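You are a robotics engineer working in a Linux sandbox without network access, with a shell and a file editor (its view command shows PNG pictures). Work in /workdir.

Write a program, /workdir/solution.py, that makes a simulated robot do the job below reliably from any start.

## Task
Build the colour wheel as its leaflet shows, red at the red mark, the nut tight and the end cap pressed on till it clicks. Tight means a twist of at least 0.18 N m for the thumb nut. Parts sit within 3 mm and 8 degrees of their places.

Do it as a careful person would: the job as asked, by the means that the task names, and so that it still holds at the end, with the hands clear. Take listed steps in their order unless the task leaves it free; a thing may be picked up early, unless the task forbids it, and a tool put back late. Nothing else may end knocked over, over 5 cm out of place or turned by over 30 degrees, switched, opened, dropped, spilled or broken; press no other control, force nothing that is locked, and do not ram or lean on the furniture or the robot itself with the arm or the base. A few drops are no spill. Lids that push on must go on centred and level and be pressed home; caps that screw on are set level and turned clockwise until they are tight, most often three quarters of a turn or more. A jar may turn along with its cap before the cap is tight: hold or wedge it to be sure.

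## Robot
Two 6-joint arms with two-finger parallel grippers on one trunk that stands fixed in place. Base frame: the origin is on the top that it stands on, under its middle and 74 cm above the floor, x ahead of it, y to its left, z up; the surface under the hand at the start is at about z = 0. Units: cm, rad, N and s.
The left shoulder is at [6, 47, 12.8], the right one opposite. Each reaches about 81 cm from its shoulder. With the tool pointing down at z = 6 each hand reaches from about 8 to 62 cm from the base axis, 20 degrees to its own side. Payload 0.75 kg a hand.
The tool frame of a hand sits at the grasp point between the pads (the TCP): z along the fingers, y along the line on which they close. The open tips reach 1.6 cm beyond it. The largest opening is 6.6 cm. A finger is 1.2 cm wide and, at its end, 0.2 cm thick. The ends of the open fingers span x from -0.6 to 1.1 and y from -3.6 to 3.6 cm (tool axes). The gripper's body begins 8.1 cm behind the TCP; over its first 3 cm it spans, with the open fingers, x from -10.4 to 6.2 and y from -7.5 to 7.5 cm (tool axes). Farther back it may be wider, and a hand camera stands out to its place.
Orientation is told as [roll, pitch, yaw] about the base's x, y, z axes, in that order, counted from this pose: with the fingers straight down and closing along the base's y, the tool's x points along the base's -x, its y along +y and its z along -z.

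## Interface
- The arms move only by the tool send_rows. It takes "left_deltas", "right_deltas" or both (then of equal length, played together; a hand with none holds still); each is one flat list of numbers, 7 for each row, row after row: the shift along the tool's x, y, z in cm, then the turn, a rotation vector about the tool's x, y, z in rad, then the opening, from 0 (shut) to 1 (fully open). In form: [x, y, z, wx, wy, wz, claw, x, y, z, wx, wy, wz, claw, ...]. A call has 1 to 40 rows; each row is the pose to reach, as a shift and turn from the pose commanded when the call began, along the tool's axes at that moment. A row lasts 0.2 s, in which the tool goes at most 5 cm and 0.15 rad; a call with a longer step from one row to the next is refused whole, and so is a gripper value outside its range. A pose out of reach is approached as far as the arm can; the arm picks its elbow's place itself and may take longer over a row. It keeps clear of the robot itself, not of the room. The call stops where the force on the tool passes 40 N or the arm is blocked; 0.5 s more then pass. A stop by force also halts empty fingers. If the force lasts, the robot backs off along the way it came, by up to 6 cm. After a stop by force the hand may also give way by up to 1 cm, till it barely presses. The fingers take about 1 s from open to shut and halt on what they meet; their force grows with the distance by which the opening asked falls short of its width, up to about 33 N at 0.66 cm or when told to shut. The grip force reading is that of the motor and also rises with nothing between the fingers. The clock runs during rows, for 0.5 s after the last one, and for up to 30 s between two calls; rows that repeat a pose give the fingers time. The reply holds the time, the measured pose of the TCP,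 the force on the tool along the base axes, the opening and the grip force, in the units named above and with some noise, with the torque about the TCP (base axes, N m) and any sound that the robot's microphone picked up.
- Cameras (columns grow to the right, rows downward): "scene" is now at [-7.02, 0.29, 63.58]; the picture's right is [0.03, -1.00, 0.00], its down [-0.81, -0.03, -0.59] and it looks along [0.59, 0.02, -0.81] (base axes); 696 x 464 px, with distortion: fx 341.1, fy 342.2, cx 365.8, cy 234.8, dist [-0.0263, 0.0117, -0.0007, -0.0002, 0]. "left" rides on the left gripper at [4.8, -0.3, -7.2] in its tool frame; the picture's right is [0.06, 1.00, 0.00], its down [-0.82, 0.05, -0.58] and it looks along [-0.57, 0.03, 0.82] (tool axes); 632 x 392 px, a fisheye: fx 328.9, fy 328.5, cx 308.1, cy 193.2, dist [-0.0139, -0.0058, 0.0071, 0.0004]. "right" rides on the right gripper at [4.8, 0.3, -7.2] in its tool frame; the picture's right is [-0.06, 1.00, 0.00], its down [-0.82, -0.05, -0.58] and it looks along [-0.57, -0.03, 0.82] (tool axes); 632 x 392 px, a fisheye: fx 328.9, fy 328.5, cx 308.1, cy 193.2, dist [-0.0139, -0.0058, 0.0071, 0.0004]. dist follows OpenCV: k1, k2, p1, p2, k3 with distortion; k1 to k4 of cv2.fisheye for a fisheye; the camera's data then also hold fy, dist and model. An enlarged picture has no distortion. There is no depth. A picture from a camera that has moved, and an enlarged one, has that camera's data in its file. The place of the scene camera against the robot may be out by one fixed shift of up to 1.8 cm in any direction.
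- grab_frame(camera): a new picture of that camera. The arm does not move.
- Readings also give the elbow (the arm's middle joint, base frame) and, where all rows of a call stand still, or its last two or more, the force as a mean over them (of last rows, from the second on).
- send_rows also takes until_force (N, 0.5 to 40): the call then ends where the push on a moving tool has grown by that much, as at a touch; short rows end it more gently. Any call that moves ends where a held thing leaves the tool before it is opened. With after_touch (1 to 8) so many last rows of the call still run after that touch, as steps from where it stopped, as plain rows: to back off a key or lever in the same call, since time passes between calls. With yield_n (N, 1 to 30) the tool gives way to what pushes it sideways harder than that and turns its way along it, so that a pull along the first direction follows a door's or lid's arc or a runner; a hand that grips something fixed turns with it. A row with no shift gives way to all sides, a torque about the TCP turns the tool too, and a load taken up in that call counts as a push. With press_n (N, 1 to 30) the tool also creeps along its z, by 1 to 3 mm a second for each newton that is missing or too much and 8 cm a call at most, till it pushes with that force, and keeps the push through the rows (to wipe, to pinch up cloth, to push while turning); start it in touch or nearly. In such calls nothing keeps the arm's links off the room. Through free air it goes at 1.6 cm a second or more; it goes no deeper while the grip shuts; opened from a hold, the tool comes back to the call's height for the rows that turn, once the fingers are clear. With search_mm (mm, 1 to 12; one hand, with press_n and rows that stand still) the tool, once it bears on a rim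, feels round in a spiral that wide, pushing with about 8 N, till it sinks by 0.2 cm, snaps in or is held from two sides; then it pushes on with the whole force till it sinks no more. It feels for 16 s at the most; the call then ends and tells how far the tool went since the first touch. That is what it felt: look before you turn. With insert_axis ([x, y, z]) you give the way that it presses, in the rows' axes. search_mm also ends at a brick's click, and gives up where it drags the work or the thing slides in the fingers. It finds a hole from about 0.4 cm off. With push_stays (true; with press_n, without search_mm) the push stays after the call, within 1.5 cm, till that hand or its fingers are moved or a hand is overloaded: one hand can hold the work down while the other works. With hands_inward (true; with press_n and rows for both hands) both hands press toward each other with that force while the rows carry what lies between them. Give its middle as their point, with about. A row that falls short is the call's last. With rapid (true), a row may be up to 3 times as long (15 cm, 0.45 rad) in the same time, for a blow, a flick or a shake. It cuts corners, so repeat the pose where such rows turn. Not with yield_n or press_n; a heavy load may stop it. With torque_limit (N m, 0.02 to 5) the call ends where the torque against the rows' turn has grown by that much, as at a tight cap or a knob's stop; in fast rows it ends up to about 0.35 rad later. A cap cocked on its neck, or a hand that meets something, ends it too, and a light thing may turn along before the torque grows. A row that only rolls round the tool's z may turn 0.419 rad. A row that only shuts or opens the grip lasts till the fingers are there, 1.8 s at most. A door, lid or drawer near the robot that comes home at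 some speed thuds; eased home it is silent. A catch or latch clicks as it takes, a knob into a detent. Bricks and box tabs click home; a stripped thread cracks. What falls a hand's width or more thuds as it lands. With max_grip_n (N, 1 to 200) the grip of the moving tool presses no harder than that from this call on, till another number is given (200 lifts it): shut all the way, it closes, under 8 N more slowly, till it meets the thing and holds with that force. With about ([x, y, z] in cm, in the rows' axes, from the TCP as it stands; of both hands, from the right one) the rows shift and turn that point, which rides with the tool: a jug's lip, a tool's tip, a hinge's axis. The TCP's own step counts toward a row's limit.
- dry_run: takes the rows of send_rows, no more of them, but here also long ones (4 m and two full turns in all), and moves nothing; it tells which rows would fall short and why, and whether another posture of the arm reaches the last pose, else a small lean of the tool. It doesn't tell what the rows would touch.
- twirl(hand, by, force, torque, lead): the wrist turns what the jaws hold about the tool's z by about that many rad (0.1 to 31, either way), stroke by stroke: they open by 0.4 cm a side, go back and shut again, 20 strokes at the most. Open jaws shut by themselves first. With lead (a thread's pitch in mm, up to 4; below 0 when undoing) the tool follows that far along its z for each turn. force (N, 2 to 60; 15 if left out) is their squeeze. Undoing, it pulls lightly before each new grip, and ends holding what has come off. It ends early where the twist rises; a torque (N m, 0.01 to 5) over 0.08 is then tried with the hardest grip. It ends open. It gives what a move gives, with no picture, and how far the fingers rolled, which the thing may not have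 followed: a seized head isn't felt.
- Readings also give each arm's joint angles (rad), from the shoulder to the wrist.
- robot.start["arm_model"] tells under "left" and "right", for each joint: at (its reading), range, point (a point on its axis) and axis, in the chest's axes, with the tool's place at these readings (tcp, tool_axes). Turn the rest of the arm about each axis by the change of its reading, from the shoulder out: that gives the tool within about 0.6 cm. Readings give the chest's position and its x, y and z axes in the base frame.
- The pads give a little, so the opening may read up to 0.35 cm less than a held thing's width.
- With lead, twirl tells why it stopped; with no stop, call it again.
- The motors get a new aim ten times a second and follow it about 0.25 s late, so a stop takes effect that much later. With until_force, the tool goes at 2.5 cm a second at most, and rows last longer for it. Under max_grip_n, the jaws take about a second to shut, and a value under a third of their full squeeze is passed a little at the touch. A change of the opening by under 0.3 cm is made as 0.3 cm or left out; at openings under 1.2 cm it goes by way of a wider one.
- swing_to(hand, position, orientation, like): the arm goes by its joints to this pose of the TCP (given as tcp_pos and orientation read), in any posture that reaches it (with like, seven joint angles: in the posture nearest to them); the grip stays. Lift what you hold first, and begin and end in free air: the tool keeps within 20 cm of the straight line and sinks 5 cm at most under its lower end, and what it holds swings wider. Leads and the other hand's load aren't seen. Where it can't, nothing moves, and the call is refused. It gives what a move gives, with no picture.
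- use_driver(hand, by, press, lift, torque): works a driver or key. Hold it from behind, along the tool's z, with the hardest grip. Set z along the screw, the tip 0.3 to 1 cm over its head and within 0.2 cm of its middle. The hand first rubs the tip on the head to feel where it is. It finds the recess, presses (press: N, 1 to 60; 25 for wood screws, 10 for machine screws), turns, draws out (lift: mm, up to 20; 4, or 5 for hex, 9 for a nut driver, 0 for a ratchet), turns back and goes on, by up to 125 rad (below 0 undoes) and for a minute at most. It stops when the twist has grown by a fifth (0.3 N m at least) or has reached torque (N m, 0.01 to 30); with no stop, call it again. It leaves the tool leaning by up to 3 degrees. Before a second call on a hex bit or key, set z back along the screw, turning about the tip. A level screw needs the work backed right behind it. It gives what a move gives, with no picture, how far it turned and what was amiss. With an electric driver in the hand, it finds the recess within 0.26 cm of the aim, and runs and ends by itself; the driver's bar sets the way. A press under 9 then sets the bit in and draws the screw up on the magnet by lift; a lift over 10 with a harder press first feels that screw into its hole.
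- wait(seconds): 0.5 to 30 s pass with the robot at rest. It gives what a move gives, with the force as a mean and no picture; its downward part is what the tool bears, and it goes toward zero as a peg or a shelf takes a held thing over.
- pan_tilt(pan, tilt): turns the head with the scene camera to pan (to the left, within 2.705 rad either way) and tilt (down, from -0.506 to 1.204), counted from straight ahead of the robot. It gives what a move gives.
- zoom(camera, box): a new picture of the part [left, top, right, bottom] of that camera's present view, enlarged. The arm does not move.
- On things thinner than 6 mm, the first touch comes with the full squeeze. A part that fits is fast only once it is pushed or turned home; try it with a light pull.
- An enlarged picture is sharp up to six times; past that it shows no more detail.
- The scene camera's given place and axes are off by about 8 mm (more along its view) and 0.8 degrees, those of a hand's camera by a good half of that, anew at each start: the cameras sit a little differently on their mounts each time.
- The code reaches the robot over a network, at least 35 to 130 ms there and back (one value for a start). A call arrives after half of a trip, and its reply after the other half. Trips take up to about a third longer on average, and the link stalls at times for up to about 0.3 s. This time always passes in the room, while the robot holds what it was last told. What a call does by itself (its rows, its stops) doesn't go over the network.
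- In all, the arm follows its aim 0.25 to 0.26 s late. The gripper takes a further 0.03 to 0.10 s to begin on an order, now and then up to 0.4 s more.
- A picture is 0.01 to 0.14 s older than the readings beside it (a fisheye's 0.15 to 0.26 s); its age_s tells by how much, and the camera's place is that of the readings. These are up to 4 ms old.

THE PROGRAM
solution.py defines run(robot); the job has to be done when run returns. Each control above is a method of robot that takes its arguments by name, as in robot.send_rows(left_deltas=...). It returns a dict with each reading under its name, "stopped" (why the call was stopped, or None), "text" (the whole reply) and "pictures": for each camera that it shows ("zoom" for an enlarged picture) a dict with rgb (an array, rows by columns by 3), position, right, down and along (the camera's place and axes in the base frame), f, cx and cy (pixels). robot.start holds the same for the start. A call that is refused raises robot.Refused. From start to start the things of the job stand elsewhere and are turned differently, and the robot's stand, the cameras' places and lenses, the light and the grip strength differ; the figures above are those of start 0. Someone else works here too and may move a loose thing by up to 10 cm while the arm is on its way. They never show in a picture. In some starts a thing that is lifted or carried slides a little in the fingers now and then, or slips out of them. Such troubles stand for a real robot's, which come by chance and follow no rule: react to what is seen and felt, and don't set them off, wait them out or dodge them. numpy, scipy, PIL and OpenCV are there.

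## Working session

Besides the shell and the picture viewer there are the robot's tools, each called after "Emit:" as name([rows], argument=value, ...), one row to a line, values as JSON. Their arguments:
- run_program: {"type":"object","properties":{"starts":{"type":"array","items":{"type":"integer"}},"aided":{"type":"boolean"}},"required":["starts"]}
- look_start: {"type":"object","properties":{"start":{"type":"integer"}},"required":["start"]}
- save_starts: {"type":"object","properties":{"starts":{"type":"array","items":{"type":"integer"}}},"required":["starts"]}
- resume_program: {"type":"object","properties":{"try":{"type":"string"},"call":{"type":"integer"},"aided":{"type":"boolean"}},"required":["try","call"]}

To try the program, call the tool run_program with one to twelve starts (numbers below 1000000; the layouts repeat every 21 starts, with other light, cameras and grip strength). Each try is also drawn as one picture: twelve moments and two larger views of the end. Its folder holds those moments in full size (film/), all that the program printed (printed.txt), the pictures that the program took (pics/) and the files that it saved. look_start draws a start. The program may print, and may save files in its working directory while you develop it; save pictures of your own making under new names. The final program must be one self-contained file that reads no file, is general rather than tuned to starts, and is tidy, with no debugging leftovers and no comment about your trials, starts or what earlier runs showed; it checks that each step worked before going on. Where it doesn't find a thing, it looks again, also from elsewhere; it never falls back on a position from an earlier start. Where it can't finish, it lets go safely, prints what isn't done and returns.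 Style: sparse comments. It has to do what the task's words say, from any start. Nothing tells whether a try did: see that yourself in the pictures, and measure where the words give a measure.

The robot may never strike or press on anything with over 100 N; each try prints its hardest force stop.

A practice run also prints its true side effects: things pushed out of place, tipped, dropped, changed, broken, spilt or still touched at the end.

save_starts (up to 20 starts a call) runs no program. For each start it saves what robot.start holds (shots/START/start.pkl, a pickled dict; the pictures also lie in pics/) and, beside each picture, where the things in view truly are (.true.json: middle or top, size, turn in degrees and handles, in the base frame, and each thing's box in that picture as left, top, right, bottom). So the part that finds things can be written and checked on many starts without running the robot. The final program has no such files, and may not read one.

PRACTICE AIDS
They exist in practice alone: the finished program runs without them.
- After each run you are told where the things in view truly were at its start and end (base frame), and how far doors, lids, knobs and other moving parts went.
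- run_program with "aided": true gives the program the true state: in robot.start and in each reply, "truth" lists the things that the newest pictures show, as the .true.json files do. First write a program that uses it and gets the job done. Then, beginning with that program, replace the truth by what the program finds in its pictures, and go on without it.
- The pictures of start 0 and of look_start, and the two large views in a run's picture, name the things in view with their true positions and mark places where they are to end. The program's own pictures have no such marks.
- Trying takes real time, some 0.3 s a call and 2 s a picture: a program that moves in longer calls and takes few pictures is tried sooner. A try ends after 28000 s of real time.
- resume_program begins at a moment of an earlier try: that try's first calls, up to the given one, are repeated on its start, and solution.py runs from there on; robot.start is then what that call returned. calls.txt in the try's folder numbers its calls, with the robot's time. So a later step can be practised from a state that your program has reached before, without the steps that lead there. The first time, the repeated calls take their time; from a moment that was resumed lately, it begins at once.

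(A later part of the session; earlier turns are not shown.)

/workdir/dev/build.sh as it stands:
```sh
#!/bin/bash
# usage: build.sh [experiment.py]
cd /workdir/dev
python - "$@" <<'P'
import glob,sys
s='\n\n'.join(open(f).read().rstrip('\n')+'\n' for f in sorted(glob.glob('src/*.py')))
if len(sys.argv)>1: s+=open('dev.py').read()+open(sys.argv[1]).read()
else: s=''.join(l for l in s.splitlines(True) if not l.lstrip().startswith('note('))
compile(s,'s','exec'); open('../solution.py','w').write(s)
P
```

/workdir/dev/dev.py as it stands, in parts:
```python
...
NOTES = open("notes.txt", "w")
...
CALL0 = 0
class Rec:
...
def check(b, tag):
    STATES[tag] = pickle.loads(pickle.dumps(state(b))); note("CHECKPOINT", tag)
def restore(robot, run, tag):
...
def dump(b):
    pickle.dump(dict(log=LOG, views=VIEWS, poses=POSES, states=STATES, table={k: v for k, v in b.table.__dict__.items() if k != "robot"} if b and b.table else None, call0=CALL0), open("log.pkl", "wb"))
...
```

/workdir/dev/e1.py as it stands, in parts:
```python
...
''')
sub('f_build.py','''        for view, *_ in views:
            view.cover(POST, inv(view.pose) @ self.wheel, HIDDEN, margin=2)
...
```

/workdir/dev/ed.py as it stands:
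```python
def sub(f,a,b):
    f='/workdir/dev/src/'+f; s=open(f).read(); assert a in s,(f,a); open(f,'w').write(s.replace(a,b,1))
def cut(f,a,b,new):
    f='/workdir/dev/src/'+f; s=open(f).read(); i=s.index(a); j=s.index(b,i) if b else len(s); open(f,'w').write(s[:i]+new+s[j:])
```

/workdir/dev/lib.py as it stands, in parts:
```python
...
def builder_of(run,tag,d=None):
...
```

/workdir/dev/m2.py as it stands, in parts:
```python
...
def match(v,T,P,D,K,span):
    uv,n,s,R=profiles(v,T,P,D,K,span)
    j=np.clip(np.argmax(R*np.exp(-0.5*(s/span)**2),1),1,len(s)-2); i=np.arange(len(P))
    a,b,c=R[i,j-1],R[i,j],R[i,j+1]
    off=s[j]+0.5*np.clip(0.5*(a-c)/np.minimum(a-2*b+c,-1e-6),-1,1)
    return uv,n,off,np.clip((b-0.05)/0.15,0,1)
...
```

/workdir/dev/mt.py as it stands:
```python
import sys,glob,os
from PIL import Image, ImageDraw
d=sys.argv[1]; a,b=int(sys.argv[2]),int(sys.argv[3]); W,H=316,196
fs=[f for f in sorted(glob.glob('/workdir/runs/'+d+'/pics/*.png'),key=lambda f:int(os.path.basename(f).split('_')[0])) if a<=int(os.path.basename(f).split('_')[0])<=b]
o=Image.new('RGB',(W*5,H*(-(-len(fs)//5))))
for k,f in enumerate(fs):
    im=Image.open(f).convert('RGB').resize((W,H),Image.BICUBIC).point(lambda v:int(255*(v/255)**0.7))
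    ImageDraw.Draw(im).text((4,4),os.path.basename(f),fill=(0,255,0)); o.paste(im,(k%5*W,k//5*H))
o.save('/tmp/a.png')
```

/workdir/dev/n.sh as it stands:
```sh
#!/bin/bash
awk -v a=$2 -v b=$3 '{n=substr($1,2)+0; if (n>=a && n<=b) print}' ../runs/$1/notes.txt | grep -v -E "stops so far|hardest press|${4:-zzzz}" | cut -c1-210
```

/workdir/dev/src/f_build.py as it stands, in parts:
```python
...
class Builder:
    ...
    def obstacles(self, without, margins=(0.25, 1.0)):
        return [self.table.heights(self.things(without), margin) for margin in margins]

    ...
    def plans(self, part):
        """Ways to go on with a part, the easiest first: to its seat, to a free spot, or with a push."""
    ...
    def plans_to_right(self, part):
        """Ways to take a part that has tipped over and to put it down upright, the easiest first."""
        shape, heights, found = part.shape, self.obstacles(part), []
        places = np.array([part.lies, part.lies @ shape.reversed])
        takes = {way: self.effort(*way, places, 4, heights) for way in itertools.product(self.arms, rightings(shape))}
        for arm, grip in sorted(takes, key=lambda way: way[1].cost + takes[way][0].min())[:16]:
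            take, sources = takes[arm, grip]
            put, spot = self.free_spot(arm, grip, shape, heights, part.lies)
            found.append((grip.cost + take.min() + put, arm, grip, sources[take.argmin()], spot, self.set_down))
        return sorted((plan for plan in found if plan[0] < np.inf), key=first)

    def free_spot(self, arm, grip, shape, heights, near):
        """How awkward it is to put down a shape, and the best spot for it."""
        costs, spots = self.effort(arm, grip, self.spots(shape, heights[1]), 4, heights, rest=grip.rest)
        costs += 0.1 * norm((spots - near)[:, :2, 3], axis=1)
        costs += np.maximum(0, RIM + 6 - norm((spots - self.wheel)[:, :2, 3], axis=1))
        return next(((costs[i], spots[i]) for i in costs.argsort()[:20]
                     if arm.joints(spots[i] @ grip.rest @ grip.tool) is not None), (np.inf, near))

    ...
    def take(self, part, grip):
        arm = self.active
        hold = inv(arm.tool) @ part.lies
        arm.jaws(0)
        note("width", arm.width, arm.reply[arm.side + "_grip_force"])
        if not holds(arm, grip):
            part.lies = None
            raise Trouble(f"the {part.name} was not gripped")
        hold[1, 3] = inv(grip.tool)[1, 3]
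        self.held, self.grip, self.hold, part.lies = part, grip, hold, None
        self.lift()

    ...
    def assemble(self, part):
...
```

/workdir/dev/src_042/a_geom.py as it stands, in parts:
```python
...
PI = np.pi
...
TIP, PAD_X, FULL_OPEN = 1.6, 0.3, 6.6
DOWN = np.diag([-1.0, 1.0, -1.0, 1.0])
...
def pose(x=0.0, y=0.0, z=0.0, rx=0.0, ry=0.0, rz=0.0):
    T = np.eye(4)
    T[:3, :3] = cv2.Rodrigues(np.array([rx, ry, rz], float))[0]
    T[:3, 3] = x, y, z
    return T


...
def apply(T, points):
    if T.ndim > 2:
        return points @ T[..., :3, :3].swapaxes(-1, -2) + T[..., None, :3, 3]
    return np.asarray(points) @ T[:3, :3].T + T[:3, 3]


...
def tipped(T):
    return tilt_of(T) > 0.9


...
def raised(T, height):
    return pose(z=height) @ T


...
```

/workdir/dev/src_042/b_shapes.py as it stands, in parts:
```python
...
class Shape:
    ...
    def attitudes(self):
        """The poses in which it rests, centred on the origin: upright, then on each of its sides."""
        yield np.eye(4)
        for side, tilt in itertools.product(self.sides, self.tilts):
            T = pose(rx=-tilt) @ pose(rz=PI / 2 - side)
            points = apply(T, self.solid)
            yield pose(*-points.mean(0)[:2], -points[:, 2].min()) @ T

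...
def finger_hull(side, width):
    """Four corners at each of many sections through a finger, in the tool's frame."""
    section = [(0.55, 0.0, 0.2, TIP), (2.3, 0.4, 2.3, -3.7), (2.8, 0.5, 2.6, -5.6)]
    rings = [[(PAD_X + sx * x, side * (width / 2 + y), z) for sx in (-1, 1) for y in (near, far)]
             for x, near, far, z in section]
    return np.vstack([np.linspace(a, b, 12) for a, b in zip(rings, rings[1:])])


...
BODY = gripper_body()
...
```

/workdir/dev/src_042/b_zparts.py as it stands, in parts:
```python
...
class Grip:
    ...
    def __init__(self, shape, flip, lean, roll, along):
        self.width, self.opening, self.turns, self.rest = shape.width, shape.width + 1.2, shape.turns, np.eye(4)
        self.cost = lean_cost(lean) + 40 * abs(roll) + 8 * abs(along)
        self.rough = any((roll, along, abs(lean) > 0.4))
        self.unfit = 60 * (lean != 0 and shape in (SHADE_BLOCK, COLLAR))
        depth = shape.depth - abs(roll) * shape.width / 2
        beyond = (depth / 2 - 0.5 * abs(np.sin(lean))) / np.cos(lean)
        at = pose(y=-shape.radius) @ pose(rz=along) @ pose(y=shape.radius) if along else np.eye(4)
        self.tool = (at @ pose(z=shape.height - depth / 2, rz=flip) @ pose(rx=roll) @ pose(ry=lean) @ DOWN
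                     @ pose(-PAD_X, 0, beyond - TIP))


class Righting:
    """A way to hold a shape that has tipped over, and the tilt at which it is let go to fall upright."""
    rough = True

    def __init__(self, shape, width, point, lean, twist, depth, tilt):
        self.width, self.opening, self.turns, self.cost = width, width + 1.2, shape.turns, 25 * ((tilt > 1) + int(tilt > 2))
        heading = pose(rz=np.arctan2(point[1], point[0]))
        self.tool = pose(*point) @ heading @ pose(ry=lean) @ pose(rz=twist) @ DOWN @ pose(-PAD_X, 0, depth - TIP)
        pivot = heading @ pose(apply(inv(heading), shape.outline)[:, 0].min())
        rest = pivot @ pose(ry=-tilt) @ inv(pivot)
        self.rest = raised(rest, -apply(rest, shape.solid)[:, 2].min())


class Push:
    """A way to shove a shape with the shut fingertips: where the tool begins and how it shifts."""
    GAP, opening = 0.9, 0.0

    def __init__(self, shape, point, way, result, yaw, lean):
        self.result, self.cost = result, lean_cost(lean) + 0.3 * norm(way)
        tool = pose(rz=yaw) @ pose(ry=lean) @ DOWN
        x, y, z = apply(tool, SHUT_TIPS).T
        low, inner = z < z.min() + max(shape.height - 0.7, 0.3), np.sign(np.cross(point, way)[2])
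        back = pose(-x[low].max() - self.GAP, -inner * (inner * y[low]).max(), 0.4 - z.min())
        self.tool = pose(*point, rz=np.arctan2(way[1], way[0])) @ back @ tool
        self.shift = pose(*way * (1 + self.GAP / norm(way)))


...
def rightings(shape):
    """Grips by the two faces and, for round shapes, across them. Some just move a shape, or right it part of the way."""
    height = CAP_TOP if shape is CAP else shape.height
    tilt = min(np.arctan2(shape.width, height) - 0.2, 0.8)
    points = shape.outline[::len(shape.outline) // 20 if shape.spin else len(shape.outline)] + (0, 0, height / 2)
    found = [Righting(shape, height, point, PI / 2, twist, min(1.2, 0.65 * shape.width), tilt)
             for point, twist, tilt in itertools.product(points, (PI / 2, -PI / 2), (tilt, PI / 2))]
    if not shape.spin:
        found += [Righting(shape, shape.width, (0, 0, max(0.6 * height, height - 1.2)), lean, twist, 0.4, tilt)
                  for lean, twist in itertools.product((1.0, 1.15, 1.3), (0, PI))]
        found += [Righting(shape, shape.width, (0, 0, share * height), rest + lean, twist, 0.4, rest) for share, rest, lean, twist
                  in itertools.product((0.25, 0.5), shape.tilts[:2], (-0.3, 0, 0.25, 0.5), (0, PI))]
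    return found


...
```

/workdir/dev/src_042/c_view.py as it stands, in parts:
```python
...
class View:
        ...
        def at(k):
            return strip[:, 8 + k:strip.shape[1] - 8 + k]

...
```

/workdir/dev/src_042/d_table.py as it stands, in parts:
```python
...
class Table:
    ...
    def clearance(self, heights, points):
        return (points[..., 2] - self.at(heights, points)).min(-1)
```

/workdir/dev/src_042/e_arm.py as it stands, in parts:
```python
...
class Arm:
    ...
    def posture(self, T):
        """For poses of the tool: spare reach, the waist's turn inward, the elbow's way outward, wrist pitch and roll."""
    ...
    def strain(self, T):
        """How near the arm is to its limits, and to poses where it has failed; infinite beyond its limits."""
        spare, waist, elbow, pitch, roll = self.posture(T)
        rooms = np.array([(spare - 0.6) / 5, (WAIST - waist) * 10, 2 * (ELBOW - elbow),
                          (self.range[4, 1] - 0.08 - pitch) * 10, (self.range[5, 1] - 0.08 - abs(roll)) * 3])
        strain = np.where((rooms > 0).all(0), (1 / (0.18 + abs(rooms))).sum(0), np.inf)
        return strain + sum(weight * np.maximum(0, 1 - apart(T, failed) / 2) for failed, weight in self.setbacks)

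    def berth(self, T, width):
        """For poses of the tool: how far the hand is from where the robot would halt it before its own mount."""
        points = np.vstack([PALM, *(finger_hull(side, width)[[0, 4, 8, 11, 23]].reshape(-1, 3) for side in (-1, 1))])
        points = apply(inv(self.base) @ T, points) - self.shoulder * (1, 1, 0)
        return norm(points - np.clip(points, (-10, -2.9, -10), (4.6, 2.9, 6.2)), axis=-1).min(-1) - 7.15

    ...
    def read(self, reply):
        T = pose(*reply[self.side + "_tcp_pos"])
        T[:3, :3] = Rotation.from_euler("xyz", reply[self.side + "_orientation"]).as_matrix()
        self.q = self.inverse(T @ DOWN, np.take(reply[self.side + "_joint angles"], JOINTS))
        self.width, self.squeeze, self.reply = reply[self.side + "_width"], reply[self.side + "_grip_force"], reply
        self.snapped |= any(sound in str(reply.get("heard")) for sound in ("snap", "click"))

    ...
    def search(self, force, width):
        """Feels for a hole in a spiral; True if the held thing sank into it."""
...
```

View /tmp/a.png

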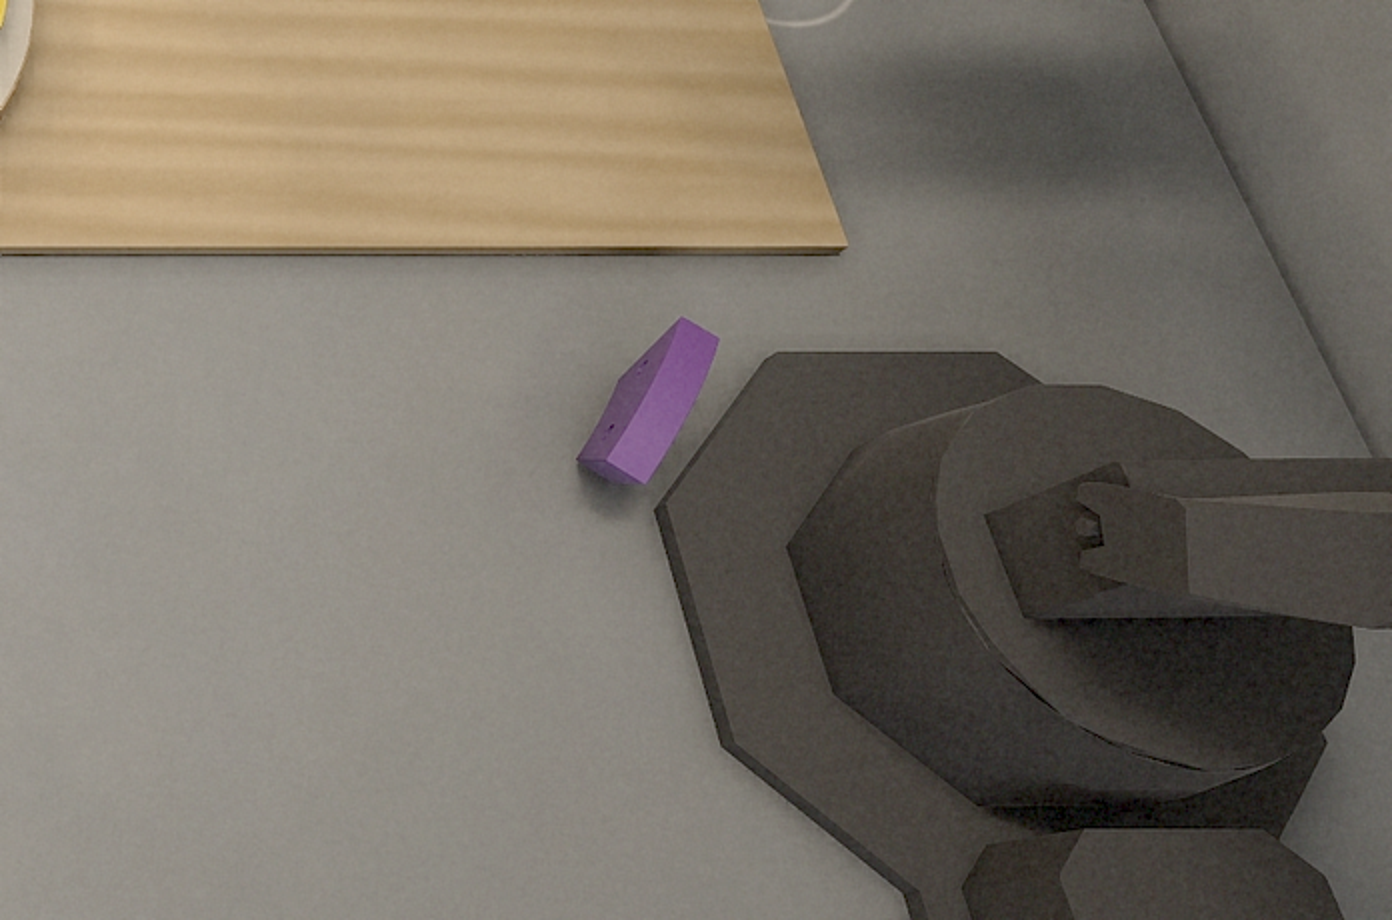

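```bash
cd /workdir/dev; export OMP_NUM_THREADS=1 OPENBLAS_NUM_THREADS=1; cat > /tmp/t.py <<'E'
import sys; sys.path.insert(0,'/workdir/dev')
from lib import *
b=builder_of('042_start124',5); p=b.parts[6]; arm=b.arms[0]
p.lies=pose(-19.25,-32.28,-0.49,*np.radians([36.59,105.52,106.04])); print(p.lies, arm.shoulder, arm.range)
H=b.obstacles(p)
places=np.array([p.lies,p.lies@p.shape.reversed])
for g in rightings(p.shape)[::2]:
    for P in places[:1]:
        T=P@g.tool
        if T[2,2]<-0.6:
            tips = np.vstack([finger_hull(side, g.opening)[:12:2].reshape(-1, 3) for side in (-1, 1)])
            print(T[:3,2].round(2),T[:3,0].round(1),np.round(arm.posture(T),2),'strain',arm.strain(T).round(1),arm.strain(raised(T,4)).round(1),'berth',arm.berth(T,g.opening).round(2),'room',b.table.clearance(H[1],apply(T,BODY)).round(2),b.table.clearance(H[0],apply(T,tips)).round(2))
E
python /tmp/t.py
```

```text
[[ -0.792   0.007   0.611 -19.25 ]
 [  0.611  -0.007   0.792 -32.28 ]
 [  0.01    1.      0.001  -0.49 ]
 [  0.      0.      0.      1.   ]] [  6.   -46.99  12.78] [[-3.054  3.054]
 [-1.815  1.222]
 [ 0.035  3.107]
 [-3.054  3.054]
 [-1.833  2.199]
 [-3.054  3.054]]
[ 0.61 -0.47 -0.64] [-0.5  0.4 -0.8] [37.91  1.87 -5.36  1.38  2.91] strain inf inf berth -0.27 room 2.67 1.78
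[ 0.61 -0.47 -0.64] [ 0.5 -0.4  0.8] [37.67  1.88 -6.13  1.37 -0.22] strain inf inf berth -0.27 room 1.12 1.78
[ 0.47 -0.36 -0.81] [-0.6  0.5 -0.6] [40.25  1.74  1.86  1.27  2.73] strain inf inf berth -1.05 room 2.84 1.8
[ 0.47 -0.36 -0.81] [ 0.6 -0.5  0.6] [40.03  1.75  1.03  1.25 -0.39] strain inf inf berth -1.05 room 3.27 1.8
[ 0.24 -0.18 -0.95] [-0.8  0.6 -0.3] [42.43  1.42 10.05  1.12  2.32] strain inf inf berth -2.04 room 2.62 1.86
[ 0.24 -0.18 -0.95] [ 0.8 -0.6  0.3] [42.29  1.46  9.51  1.11 -0.78] strain inf inf berth -2.04 room 2.84 1.86
[-0.06  0.05 -1.  ] [-0.8  0.6  0.1] [43.33  0.81  9.67  1.04  1.52] strain inf inf berth -2.81 room 3.27 1.94
[-0.06  0.05 -1.  ] [ 0.8 -0.6 -0.1] [43.33  0.86 10.18  1.04 -1.57] strain inf inf berth -2.81 room 3.21 1.94
[-0.34  0.26 -0.9 ] [-0.7  0.6  0.4] [42.26  0.28  2.08  1.16  0.82] strain 0.5 0.6 berth -2.65 room 2.19 1.81
[-0.34  0.26 -0.9 ] [ 0.7 -0.6 -0.4] [42.39  0.31  2.51  1.17 -2.29] strain 0.8 0.8 berth -2.65 room 1.88 1.81
[-0.53  0.41 -0.74] [-0.6  0.5  0.7] [40.16  0.04 -0.05  1.29  0.51] strain 0.5 0.5 berth -2.56 room 2.16 1.77
[-0.53  0.41 -0.74] [ 0.6 -0.5 -0.7] [40.36  0.06 -0.02  1.3  -2.62] strain 1.2 1.1 berth -2.56 room 2.3 1.77
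```

```bash
cd /workdir/dev; export OMP_NUM_THREADS=1 OPENBLAS_NUM_THREADS=1; cat > /tmp/e.py <<'E'
from ed import *
cut('b_zparts.py','class Righting:','class Push:','''class Righting:
    """A way to hold a shape that has tipped over, and the tilt at which it is let go to fall upright."""
    rough = True

    def __init__(self, shape, width, point, lean, twist, depth, tilt):
        self.width, self.opening, self.turns, self.cost = width, width + 1.2, shape.turns, 25 * ((tilt > 1) + int(tilt > 2))
        heading = pose(rz=np.arctan2(point[1], point[0]))
        self.tool = pose(*point) @ heading @ pose(ry=lean) @ pose(rz=twist) @ DOWN @ pose(-PAD_X, 0, depth - TIP)
        pivot = heading @ pose(apply(inv(heading), shape.outline)[:, 0].min())
        rest = pivot @ pose(ry=-tilt) @ inv(pivot)
        self.rest, self.shut = raised(rest, -apply(rest, shape.solid)[:, 2].min()), self

    def askew(self, roll):
        """The same grip begun with a slanted hand; the shape tilts to the jaws as they shut."""
        grip = copy.copy(self)
        grip.tool = self.tool @ pose(z=TIP, rx=roll) @ pose(z=-TIP)
        grip.opening, grip.cost = self.opening + abs(roll), self.cost + 20 * abs(roll)
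        return grip


''')
sub('b_zparts.py','''        self.rough = any((roll, along, abs(lean) > 0.4))''','''        self.rough, self.shut = any((roll, along, abs(lean) > 0.4)), self''')
sub('b_zparts.py','''    if not shape.spin:
        found +=''','''    if shape.spin:
        found += [grip.askew(roll) for grip in found for roll in (0.25, -0.25, 0.45, -0.45)]
    else:
        found +=''')
sub('f_build.py','put, spot = self.free_spot(arm, grip, shape, heights, part.lies)','put, spot = self.free_spot(arm, grip.shut, shape, heights, part.lies)')
sub('f_build.py','''        hold = inv(arm.tool) @ part.lies
''','''        hold, grip = inv(arm.tool @ inv(grip.tool) @ grip.shut.tool) @ part.lies, grip.shut
''')
E
PYTHONPATH=$PYTHONPATH:. python /tmp/e.py; cat > dead.py <<'E'
import sys; sys.path.insert(0,'/workdir/dev')
from lib import *
b=builder_of('042_start124',5); p=b.parts[6]; b.fit=b.fit; base=b.arms[0].base
for q in b.parts: 
    if q is not p and q.lies is not None and apply(inv(base),q.lies[:3,3])[0]<27: q.lies=None
rng=np.random.default_rng(int(sys.argv[2])); mode=sys.argv[1]
att=list(p.shape.attitudes())
for k in range(int(sys.argv[3])):
    x,y=rng.uniform(1,24),rng.uniform(-48,-6)
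    A=att[0] if mode=='u' else att[rng.choice([1,2,2,2,3])]
    T=base@pose(x,y,0,rz=rng.uniform(-PI,PI))@A
    P=apply(inv(base)@T,p.shape.solid)
    if (norm(P[:,:2]-(6,-47),axis=1)<11.2).any(): continue
    T=raised(T,b.table.at(b.table.floor,T[:3,3])-apply(T,p.shape.solid)[:,2].min()); p.lies=T
    t=time.time(); pl=b.plans_to_right(p) if tipped(T) else b.plans(p)
    print(mode,round(x,1),round(y,1),'r',round(np.hypot(x-6,y+47),1),len(pl),round(pl[0][0],1) if pl else 'DEAD',pl and pl[0][5] and pl[0][5].__name__,round(time.time()-t,1),flush=True)
E
(timeout 280 python dead.py u 1 90 > /tmp/u.txt &  timeout 280 python dead.py t 2 120 > /tmp/tt.txt; wait); sort -k5 -n /tmp/u.txt | awk '$7>30 || $7=="DEAD"'; wc -l /tmp/u.txt /tmp/tt.txt;  sort -k5 -n /tmp/tt.txt | awk '$7>20 || $7=="DEAD"'
```

```text
u 20.0 -45.4 r 14.1 59 33.0 set_down 8.8
u 20.1 -45.4 r 14.2 47 55.0 set_down 8.1
u 4.8 -32.2 r 14.8 58 34.3 None 4.3
u 19.1 -40.0 r 14.9 67 35.1 None 7.5
u 20.5 -42.8 r 15.1 70 38.3 set_down 8.8
u 21.8 -47.3 r 15.8 78 30.1 set_down 7.5
u 7.6 -15.1 r 31.9 92 32.1 set_down 3.9
u 4.4 -13.6 r 33.5 44 33.9 None 3.7
u 2.7 -7.6 r 39.6 30 33.0 set_down 4.9
u 5.6 -6.5 r 40.5 47 34.5 None 4.0
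  69 /tmp/u.txt
  72 /tmp/tt.txt
 141 total
t 2.0 -10.9 r 36.3 0 DEAD [] 2.8
```

```bash
cd /workdir/dev; cat > x2.py <<'E'
def run(robot):
    global CALL0
    b = restore(Rec(robot), "042_start124", 5); CALL0 = 380
    for a in b.arms: a.read(robot.start); a.slack = 0 * a.slack; a.claw = 1.0; a.snapped = False
    b.active = b.arms[0]; p = b.parts[6]; p.last = p.lies; p.lies = None; p.upset = True
    try:
        b.assemble(p); check(b, 6)
    except Exception:
        traceback.print_exc(file=NOTES)
    dump(b); NOTES.flush()
E
./build.sh x2.py; sed -n 376,384p ../runs/042_start124/calls.txt
```

```text
376 688.1 s dry_run
377 689.8 s send_rows
378 690.8 s send_rows
379 692.0 s send_rows
380 694.0 s send_rows
381 694.4 s dry_run
382 698.0 s send_rows
383 698.1 s grab_frame
384 701.0 s zoom
```

Emit:
resume_program(try="042_start124", call=380)

```text
start 124: the program ran to its end; ended at 833 s after 81 calls; force stops 0; side effects: none; picture: runs/043_start124/film.png
truly, at the start (base frame, cm): red colour block middle [5.4, -16.5, 0.8], turned 122.0 degrees; orange colour block middle [36.5, -39.1, 1.7], turned -11.0 degrees; yellow colour block middle [21.5, 15.8, 1.7], turned -65.0 degrees; green colour block middle [44.5, 39.1, 1.4], turned 21.0 degrees; teal colour block middle [33.5, -28.7, 1.7], turned -82.0 degrees; blue colour block middle [17.9, 28.8, 0.8], turned -71.0 degrees; purple colour block middle [19.8, -40.7, 1.4], turned -129.0 degrees; pink colour block middle [35.5, 38.4, 1.5], turned -85.0 degrees; white shade block middle [35.0, 14.1, 2.3], turned -132.0 degrees; grey shade block middle [46.2, -41.8, 2.3], turned -124.0 degrees; black shade block middle [46.3, 25.9, 2.3], turned -68.0 degrees; brown shade block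 middle [41.9, -26.7, 2.3], turned -83.0 degrees; wooden hub middle [44.2, 12.0, 2.8], turned 75.0 degrees; pointer middle [49.2, -4.7, 1.3], turned -87.0 degrees; steel collar middle [45.6, -17.5, 1.3], turned -162.0 degrees; thumb nut middle [49.3, -22.8, 1.6], turned 51.0 degrees
truly, at the end (base frame, cm): red colour block middle [39.5, -4.5, 3.5], turned -90.0 degrees; orange colour block middle [37.4, -9.7, 3.5], turned -135.0 degrees; yellow colour block middle [32.3, -11.8, 3.5], turned 180.0 degrees; green colour block middle [27.1, -9.7, 3.5], turned 135.0 degrees; teal colour block middle [25.0, -4.6, 3.5], turned 90.0 degrees; blue colour block middle [27.1, 0.6, 3.5], turned 46.0 degrees; purple colour block middle [32.3, 2.7, 3.5], turned -180.0 degrees; pink colour block middle [35.5, 38.4, 1.5], turned -85.0 degrees; white shade block middle [35.0, 14.1, 2.3], turned -132.0 degrees; grey shade block middle [46.2, -41.8, 2.3], turned -124.0 degrees; black shade block middle [46.3, 25.9, 2.3], turned -68.0 degrees; brown shade block middle [41.9, -26.7, 2.3], turned -83.0 degrees; wooden hub middle [44.2, 12.0, 2.8], turned 75.0 degrees; pointer middle [49.2, -4.7, 1.3], turned -87.0 degrees; steel collar middle [45.6, -17.5, 1.3], turned -162.0 degrees; thumb nut middle [49.3, -22.8, 1.6], turned 51.0 degrees
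Trying again: the fingers did not get down beside the purple block
```

```bash
cd /workdir/dev; ./n.sh 043_start124 380 470 "miss|way" | cut -c1-170 | head -50; python mt.py 043_start124 0 2000
```

```text
#383 follow [-1.21  0.7   0.66 -6.32 -7.89 -0.18] 0.53
#389 found purple block 0.79 [-19.25 -32.28  -0.49  36.61 105.48 106.05]
#391 plan purple block 33.96 right [  0.41   2.25   1.45  13.78  87.3  139.12] [-19.25 -32.28  -0.49  36.61 105.48 106.05] [-20.  -26.   -2.7  -0.   -0.  -90. ] set_down 
#394 found purple block 0.93 [-19.17 -32.26  -0.53  33.98 105.62 105.37]
#397 close [-19.19 -32.21  -0.48  35.   105.26 105.7 ] 0.96 0.97
#399 at grip [-0.58 -0.89 -1.68  0.05 -0.48  0.12] 1.9
#399 TROUBLE the fingers did not get down beside the purple block
#403 refused [  0.98   2.06   1.45 -63.67  10.05 -16.02] right -0.59
#405 plan purple block 34.08 right [  0.41   2.25   1.45  13.78  87.3  139.12] [-19.19 -32.21  -0.48  35.   105.26 105.7 ] [-20.  -26.   -2.7  -0.   -0.  -90. ] set_down 
#408 found purple block 0.96 [-19.15 -32.26  -0.54  34.38 105.42 105.55]
#411 plan purple block 34.66 right [  0.41   2.25   1.45  13.78  87.3  139.12] [-19.15 -32.26  -0.54  34.38 105.42 105.55] [-20.  -26.   -2.7  -0.   -0.  -90. ] set_down 
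#414 found purple block 0.97 [-19.15 -32.25  -0.51  34.65 105.38 105.55]
#417 close [-19.17 -32.21  -0.47  35.03 105.31 105.7 ] 0.91 0.96
#422 at grip [ 0.08  0.07  0.05 -0.37  0.08  0.01] 2.5
#423 width 1.43 21.7
#427 hold [-0.02  0.11  0.   -1.34  1.67 -8.44] 0.84 65
#429 set down [-0.17 -0.18 -0.39 -0.84  1.62 -8.47] 2.8
#433 plan purple block 6.87 right [ -0.52   0.     1.96 -17.97   0.   179.1 ] [-19.83 -25.76  -2.7    6.31   4.87 -94.85] [-0.    7.44  0.    0.    0.    0.  ] fit 4.35
#436 found purple block 0.87 [ -20.82  -25.67   -2.84    0.32    1.53 -107.72]
#438 close [ -20.79  -25.7    -2.76   -0.16    0.76 -107.71] 0.78 0.99
#442 at grip [ 0.02 -0.07  0.02  0.08  0.05  0.14] 3.3
#443 width 3.93 21.5
#447 hold [-0.13 -0.04  0.04  0.57 -0.32  0.74] 0.93 92
#447 wheel [-1.38  0.65 -0.01 -0.04  0.02  0.47] 0.22 39
#447 wheel [-0.02  0.12 -0.04 -0.03 -0.01  0.12] 0.86 153
#450 hold [-0.   -0.01  0.05  0.2   0.11  0.05] 0.99 98
#450 wheel [-0.01  0.13 -0.01 -0.05  0.02  0.1 ] 0.84 188
#453 over [-0.04  0.36  1.86  0.01 -0.11 -0.18]
#454 between [-0.09  0.29  1.12  0.07  0.01  0.19]
#456 aimed [ 0.01 -0.05  1.54 -0.19 -0.37  0.03]
#457 in [ 0.04 -0.01  0.48  0.09 -0.4   0.17]
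#458 down [ 0.05  0.01  0.03 -0.01 -0.27  0.16]
#461 wheel [-0.    0.16  0.01 -0.07  0.04  0.01] 0.84 271
#461 on wheel purple block [ 0.1  -0.01  0.14  0.26 -1.51  0.04] 0.96 0.81
#461 CHECKPOINT 6
```

View /tmp/a.png

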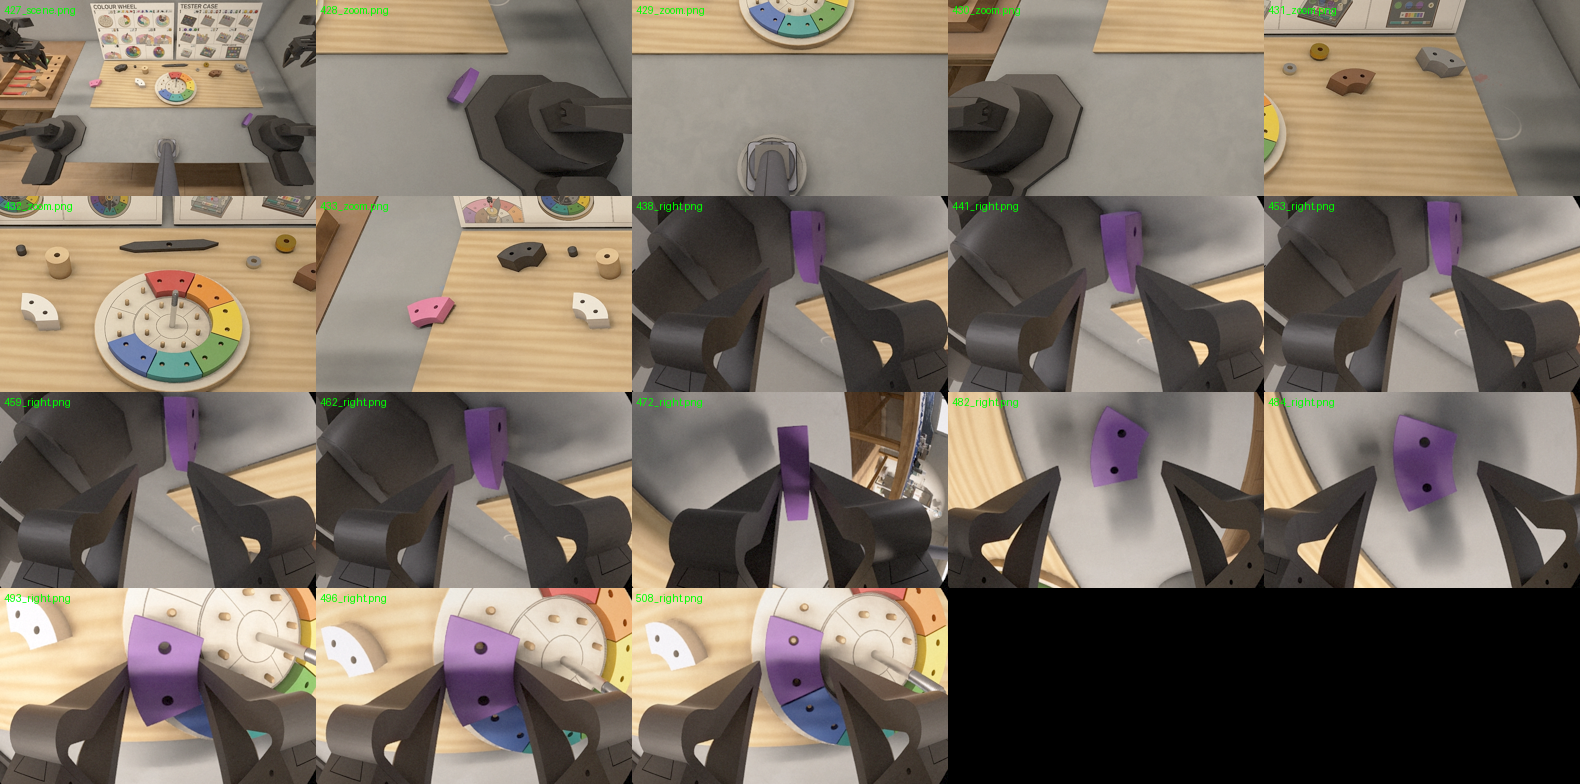

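```bash
cd /workdir/dev; ./n.sh 042_start120 505 540 "way" | cut -c1-170; echo; ./n.sh 042_start120 752 815 "miss|way" | cut -c1-150; echo; ./n.sh 042_start125 478 497 "way" | cut -c1-170
```

```text
#505   miss [-0.11  0.14  0.04] [-0.04 -0.    0.09]
#506   miss [ 0.1  -0.02  0.43] [-0.3 -0.7  0.1]
#507   miss [-0.07 -0.03 -0.28] [-0.04  0.28  0.18]
#508   miss [-0.06 -0.04  0.03] [0.06 0.06 0.07]
#508 aimed [-0.01  0.07  8.62  0.05 -0.06  0.08]
#509 in [0.02 0.05 7.89 0.1  0.11 0.03] [7.9, -14.3, 3.0]
#510 hold [ 0.01 -0.02 -0.02  0.04 -0.12 -0.19] 0.98 84
#510 wheel [ 0.04 -0.09 -0.05 -0.02  0.18 -0.07] 0.81 275
#511 slid [-0.01 -0.04  5.43  0.05  0.01 -0.04] [6.7, -15.1, 0.9]
#512 slid [ 0.11 -0.09  3.   -0.08 -0.15  0.15] [0.2, -2.3, 3.7]
#513 slid [ 0.06 -0.04  0.38 -0.   -0.17  0.02] [1.0, -3.6, 3.0]
#514 slid [-0.02 -0.04 -0.11  0.   -0.16  0.06] [-2.2, 2.7, 3.3]
#515 wheel [ 0.03 -0.1  -0.05  0.13 -0.01  0.1 ] 0.72 217
#518 wheel [ 0.03 -0.1  -0.06  0.12  0.11  0.07] 0.87 367
#518 on wheel hub [ 0.01  0.08  0.08  0.05 -0.26  0.62] 0.8 1.0
#518 CHECKPOINT 12
#521 plan pointer 8.35 right [  0.02   0.     1.91   0.   -11.46   0.  ] [17.09  0.01 -1.9   0.36 -0.49 93.58] [ 0.  -0.   3.8  0.   0.  -0. ] fit 41.64
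#524 found pointer 0.92 [17.01  0.1  -1.87 -0.57  0.17 93.06]
#526 close [17.    0.07 -1.86 -0.66  0.29 93.04] 0.93 0.97
#527   miss [-0.27  0.14 -0.41] [-0.44  0.41  0.02]
#528   miss [ 0.17 -0.01  0.13] [ 0.25 -0.4  -0.09]
#530 at grip [-0.63 -0.11 -0.9   0.58 -0.65 -0.5 ] -0.5
#530 TROUBLE the fingers did not get down beside the pointer
#534 plan pointer 8.64 right [ 0.57  0.    1.79  0.   11.46  0.  ] [ 17.     0.07  -1.86  -0.29  -0.65 -86.96] [  0.   -0.    3.8   0.   -0.  180. ] fit 39.22
#537 found pointer 0.86 [17.    0.28 -1.83  0.16 -0.17 93.02]
#539 close [ 17.02   0.14  -1.83   0.5    0.64 -86.99] 0.91 0.9
#540   miss [ 0.1  -0.17  0.06] [-0.37  0.52  0.21]

#752 in [-0.09  0.02  8.22  0.42 -0.52  0.07] [7.0, -12.3, 2.4]
#756 hold [-0.    0.02 -0.08 -0.37  1.46  0.02] 0.89 40
#756 wheel [ 0.04  0.1  -0.03  0.02  0.16 -0.94] 0.86 254
#761 aimed [-0.19 -0.07  8.83 -0.44  0.66 -0.01]
#762 in [-0.11 -0.01  8.22 -0.59  0.15  0.07] [6.8, -14.2, 2.5]
#765 hold [ 0.04  0.03 -0.02 -0.01  0.55 -0.01] 0.89 39
#765 wheel [ 0.05  0.11 -0.05  0.03  0.16 -0.96] 0.86 250
#767 aimed [0.09 0.02 8.67 0.32 0.07 0.01]
#768 in [ 0.19  0.02  8.26  0.35 -0.21  0.01] [6.6, -12.5, 4.5]
#771 hold [-0.    0.   -0.01 -0.05  0.51 -0.01] 0.91 41
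#771 wheel [ 0.05  0.1  -0.05  0.04  0.16 -0.93] 0.86 251
#773 aimed [-0.17  0.04  8.84  0.08  0.37  0.21]
#774 in [-0.12 -0.    7.85 -0.01  0.03  0.25] [7.3, -13.9, 2.2]
#775 hold [-0.01  0.   -0.01 -0.11 -0.69 -0.  ] 0.89 41
#775 wheel [ 0.04  0.1  -0.05  0.1   0.15 -0.91] 0.85 244
#776 wheel [ 0.03  0.11 -0.05  0.13  0.14 -0.92] 0.83 238
#779 wheel [ 0.03  0.09 -0.02  0.12  0.17 -0.9 ] 0.85 262
#779 on wheel end cap [-0.08  0.01  0.21  0.16  0.48 -0.01] 0.9 0.87
#784 wheel [ 0.    0.1  -0.01  0.04  0.15 -0.54] 0.83 318
#784 on wheel end cap [-0.07 -0.05  0.24 -0.39  0.07  0.04] 0.95 0.85
#791 pressed [-0.38 -0.51  0.09  0.36 -0.12  0.41] [-2.1, -7.8, 9.9] 0.0
#792 pressed [-0.43 -0.6   0.15  0.24  0.23  0.56] [2.5, 0.7, 21.7] 0.0
#793 pressed [-0.41 -0.63  0.18  0.12  0.45  0.55] [-3.5, -7.9, 24.0] 0.0
#794 pressed [-0.44 -0.64  0.21  0.01  0.79  0.52] [-0.1, -3.6, 32.8] 0.0
#798 on wheel end cap [-0.02  0.05  0.19 -0.33  0.15 -0.01] 0.95 0.85
#798 TROUBLE the end cap did not click
#802 wheel [ 0.01  0.15 -0.04  0.02  0.11 -0.47] 0.83 334
#802 on wheel end cap [-0.06 -0.    0.26 -0.29  0.39  0.02] 0.94 0.94
#807 TEXT heard: snap
#808 pressed [-0.06  0.06 -0.07 -0.34  0.19  0.12] [-2.6, -4.3, 15.3] 0.0
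#812 on wheel end cap [-0.04 -0.    0.15 -0.23  0.42 -0.02] 0.92 0.94
#812 CHECKPOINT 16

#480 found pointer 0.72 [ 15.86  -4.44  -1.81  -0.21   1.48 109.71]
#482 close [ 15.89  -4.44  -1.82  -0.35   1.57 109.83] 0.92 0.99
#483   miss [-0.2   0.04 -0.41] [-0.33  0.4  -0.01]
#484   miss [0.15 0.05 0.54] [ 0.44 -0.14 -0.17]
#486 at grip [-0.33 -0.02 -1.15  0.73 -0.52 -0.27] 1.5
#486 TROUBLE the fingers did not get down beside the pointer
#490 plan pointer 7.47 right [0.3  0.   1.78 0.   0.   0.  ] [ 15.89  -4.44  -1.82  -1.43  -0.31 -70.16] [ 0.   0.   3.8 -0.   0.   0. ] fit 38.2
#493 found pointer 0.94 [ 16.01  -4.35  -1.82  -0.34   1.32 -70.13]
#495 close [ 15.81  -4.5   -1.84  -0.11   1.3  -70.3 ] 0.95 0.95
#496   miss [-0.11 -0.13  1.05] [-0.97  0.41  0.03]
#497   miss [ 0.04 -0.08  0.1 ] [-0.11 -0.11 -0.06]
```

```bash
cd /workdir/dev; ./n.sh 042_start124 196 222 "way|miss" | cut -c1-170; echo;  ./n.sh 042_start124 276 295 "way" | cut -c1-170; echo; ./n.sh 042_start128 735 790 "miss|way" | cut -c1-150; echo; ./n.sh 042_start129 740 775 "miss|way" | cut -c1-150
```

```text
#198 plan green block 9.2 left [ -0.07   0.     2.08  17.97  -0.   179.1 ] [ 12.15  43.8   -2.1  -12.87   2.69  21.76] [ -5.26  -5.26  -0.     0.     0.   135.  ] fit 23.
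#201 found green block 0.94 [ 12.17  43.69  -2.24 -13.     2.5   22.  ]
#203 close [ 12.17  43.72  -2.21 -12.85   2.51  21.95] 0.94 0.94
#206 at grip [-0.05  0.02 -0.03 -0.13 -0.19  0.11] 1.0
#207 width 3.94 21.3
#212 hold [-0.19 -0.02 -0.22  0.15  4.65  0.57] 0.91 105
#212 wheel [-0.    0.05  0.03  0.15  0.01  0.4 ] 0.87 155
#213 over [-0.04  0.19  1.84  0.34 -0.04  0.12]
#214 between [-0.21  0.2   2.43  0.01  0.76  0.06]
#214 TROUBLE the left hand can't reach its goal
#218 hold [ 0.02  0.03 -0.06  0.08  0.29 -0.16] 0.93 109
#220 set down [ 0.02  0.   -0.08  0.07 -0.18 -0.05] 4.7

#277 plan blue block 10.91 left [0.3  0.   1.95 0.   0.   0.  ] [-14.16  33.54  -2.56   0.55  -0.79 -70.58] [-5.26  5.26  0.    0.    0.   45.  ] fit 5.81
#280 found blue block 0.95 [-14.08  33.64  -2.79   0.6   -0.48 -70.61]
#282 close [-14.08  33.59  -2.8    0.61  -0.16 -70.73] 0.88 0.95
#283   miss [-0.05 -0.18 -0.14] [ 0.08  0.41 -0.05]
#284   miss [ 0.06  0.09 -0.08] [-0.37  1.15  1.31]
#286 at grip [-0.08 -0.03 -0.54  0.33 -0.18 -0.64] 22.5
#287 TROUBLE the fingers did not get down beside the blue block
#290 plan blue block 13.78 left [-1.33 -0.11  1.95  0.    0.   12.61] [-14.08  33.59  -2.8    0.61  -0.16 -70.73] [ -6.   30.   -1.8   0.    0.  -45. ] set_down 4.64
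#293 found blue block 0.95 [-14.07  33.61  -2.81   0.39  -0.07 -70.66]
#295 close [-14.1   33.61  -2.78   0.34  -0.04 -70.77] 0.96 0.93

#738 aimed [ 0.28  0.02  9.04 -0.28 -0.88 -0.16]
#739 in [ 0.36  0.02  8.27 -0.25 -1.39 -0.09] [4.7, -9.0, 2.2]
#742 hold [-0.04 -0.04 -0.01  0.16  0.04  0.  ] 0.89 41
#742 wheel [-0.28 -0.5  -0.04 -0.02  0.12  0.3 ] 0.83 223
#746 aimed [-0.16  0.06  8.78  0.63 -0.25  0.17]
#747 in [-0.23 -0.09  8.28  0.34 -0.36 -0.07] [4.9, -9.6, 1.8]
#750 hold [ 0.02  0.05 -0.03 -0.38  0.22 -0.01] 0.88 43
#750 wheel [-0.28 -0.53 -0.05 -0.07  0.1   0.27] 0.81 220
#753 aimed [ 0.12  0.05  8.62 -0.24  0.03 -0.25]
#754 in [ 0.12  0.18  8.23  0.03 -0.5  -0.21] [6.1, -13.3, 5.0]
#757 hold [ 1.86 -0.02 -2.07 -0.04 26.14  0.02] 0.64 54
#757 TROUBLE the end cap slid in the fingers
#762 hold [ 1.03  0.03 -0.18 -0.1  41.34  0.01] 0.62 61
#764 set down [ 1.01 -0.07  0.32  0.01 41.65 -0.27] 2.8
#769 plan end cap 18.7 right [ -0.18   0.     2.13   0.   -20.05   0.  ] [  8.45  13.09  -1.8   29.79  29.77 -28.92] [ 0.   0.   7.3 -0.  -0.  75. ] f
#772 found end cap 0.88 [ 6.66 15.95 -1.87 -0.09 -0.05 -1.04]
#775 plan end cap 6.42 left [  0.04   0.     2.08   0.   -11.46   0.  ] [  6.66  15.95  -1.87  -0.07  -0.08 -45.28] [  0.    0.    7.3  -0.   -0.  -75
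#778 found end cap 0.92 [  6.69  16.13  -1.76   0.12   0.12 -45.87]
#780 close [  6.64  16.16  -1.76  -0.13   0.26 -45.18] 0.95 0.88
#784 at grip [ 0.05 -0.04  0.03  0.09  0.12 -0.28] 2.2
#785 width 1.38 32.7
#789 hold [-0.    0.06  0.07 -0.3  -0.42 -0.03] 0.87 41
#789 wheel [-0.27 -0.53 -0.03 -0.08  0.16  0.23] 0.78 205

#740 CHECKPOINT 15
#743 plan end cap 5.88 left [  0.04   0.     2.08   0.   -11.46   0.  ] [17.56 23.04 -1.83 -0.05  0.26 -0.1 ] [  0.    0.    7.3  -0.    0.  -60. ] fi
#746 found end cap 0.0 [17.55 22.97 -1.83 -0.05  0.29 -0.1 ]
#746 TROUBLE the end cap is not where it was
#751 follow [ 0.14  0.39  0.18  0.16 -0.44 -0.65] 0.83
#757 found end cap 0.89 [14.66 18.61 -1.82 -0.17  0.1  -0.22]
#758 plan end cap 5.77 left [  0.04   0.     2.08   0.   -11.46   0.  ] [ 14.66  18.61  -1.82  -0.18   0.08 -15.22] [  0.    0.    7.3  -0.    0.  -60
#761 found end cap 0.91 [ 14.62  18.6   -1.73  -0.04   0.26 -14.77]
#763 close [ 14.61  18.59  -1.73  -0.06   0.35 -15.04] 0.96 0.91
#766 at grip [ 0.06 -0.11  0.01  0.25  0.03  0.04] 2.0
#767 width 1.36 32.8
#771 hold [-0.05 -0.03  0.02  0.07 -1.68  0.  ] 0.87 39
#771 wheel [ 0.23  0.29 -0.03  0.03  0.14 -0.66] 0.81 191
```

```bash
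cd /workdir/dev; cat > pk.py <<'E'
import glob,re,sys,collections,numpy as np
R=collections.defaultdict(list)
for f in sorted(sum((glob.glob(f'/workdir/runs/{r}_*/notes.txt') for r in sys.argv[1:]),[])):
    cur=None
    for l in open(f):
        m=re.match(r'#\d+ plan (.*?) [\d.]+ (left|right) .* (fit|set_down|None) ',l)
        if m:
            cur=None
            if m[3]=='fit' and 'block' not in m[1]: cur=[f.split('/')[-2][-8:],0,[]]; R[m[1],m[2]].append(cur)
        elif cur and ' aimed ' in l:
            v=[float(x) for x in re.search(r'\[(.*?)\]',l)[1].split()]; cur[1]+=1; cur[2].append(np.hypot(*v[:2]))
for k in sorted(R): print(k,[c[1] for c in R[k] if c[1]],'aim',np.round(np.mean(sum((c[2] for c in R[k]),[])),2))
E
python pk.py 039 042; ./n.sh 042_start128 722 757 "way|wheel" | cut -c1-150
```

```text
('collar', 'right') [1, 2, 1, 1, 3, 1, 4, 1, 1, 1, 1, 1, 1, 1, 1, 1, 1] aim 0.09
('end cap', 'left') [1, 2, 2, 2, 2, 5, 1, 1, 5, 2, 1, 1, 5, 5, 1, 4, 3, 3] aim 0.13
('end cap', 'right') [] aim nan
('hub', 'left') [2, 1, 1, 2, 1, 5, 6, 3, 1, 1, 1, 5, 2, 2, 3, 1] aim 0.14
('hub', 'right') [1] aim 0.07
('pointer', 'left') [1, 2, 5, 1, 1, 2] aim 0.1
('pointer', 'right') [3, 1, 1, 1, 1, 2, 1, 2, 1, 1, 1] aim 0.08
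('thumb nut', 'right') [3, 5, 2, 1, 5, 1, 2, 2, 1, 1, 1, 1, 2, 1, 1, 1, 5] aim 0.12
#724 hold [ 0.13  0.05  0.06 -0.34  0.18 -0.03] 0.88 42
#725   miss [-0.17 -0.08 -0.02] [ 0.26 -0.14  0.09]
#726   miss [-0.03 -0.17 -0.02] [ 0.03 -0.49  0.37]
#727   miss [0.06 0.15 0.05] [-0.55  0.19  0.12]
#728   miss [-0.06 -0.15  0.08] [ 0.03 -0.14  0.11]
#729 aimed [ 0.02 -0.2   8.6  -0.79 -0.13 -0.02]
#730 in [-0.12 -0.15  8.23 -0.74 -0.42  0.03] [6.5, -12.1, 3.0]
#733 hold [ 0.01  0.02  0.03 -0.21 -1.01 -0.03] 0.88 43
#734   miss [ 0.01 -0.14  0.14] [-0.02 -0.1   0.11]
#735   miss [ 0.06 -0.06  0.44] [-0.14 -0.27  0.06]
#736   miss [-0.2   0.23  0.17] [ 0.16  0.48 -0.11]
#737   miss [ 0.18 -0.26  0.12] [-0.14 -1.01 -0.04]
#738 aimed [ 0.28  0.02  9.04 -0.28 -0.88 -0.16]
#739 in [ 0.36  0.02  8.27 -0.25 -1.39 -0.09] [4.7, -9.0, 2.2]
#742 hold [-0.04 -0.04 -0.01  0.16  0.04  0.  ] 0.89 41
#743   miss [ 0.13  0.09 -0.11] [ 0.01 -0.05 -0.01]
#744   miss [0.18 0.01 0.01] [ 0.02 -0.16 -0.  ]
#745   miss [-0.07 -0.08 -0.1 ] [0.7  0.25 0.06]
#746   miss [-0.04 -0.06 -0.13] [0.65 0.25 0.05]
#746 aimed [-0.16  0.06  8.78  0.63 -0.25  0.17]
#747 in [-0.23 -0.09  8.28  0.34 -0.36 -0.07] [4.9, -9.6, 1.8]
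#750 hold [ 0.02  0.05 -0.03 -0.38  0.22 -0.01] 0.88 43
#751   miss [-0.11  0.03 -0.21] [0.09 0.19 0.3 ]
#752   miss [ 0.08 -0.06  0.07] [-0.37 -0.2  -0.08]
#753   miss [-0.    0.    0.03] [-0.28 -0.02 -0.2 ]
#753 aimed [ 0.12  0.05  8.62 -0.24  0.03 -0.25]
#754 in [ 0.12  0.18  8.23  0.03 -0.5  -0.21] [6.1, -13.3, 5.0]
#757 hold [ 1.86 -0.02 -2.07 -0.04 26.14  0.02] 0.64 54
#757 TROUBLE the end cap slid in the fingers
numpy/_core/fromnumeric.py:3860: RuntimeWarning: Mean of empty slice.
  return _methods._mean(a, axis=axis, dtype=dtype,
numpy/_core/_methods.py:144: RuntimeWarning: invalid value encountered in scalar divide
  ret = ret.dtype.type(ret / rcount)
```

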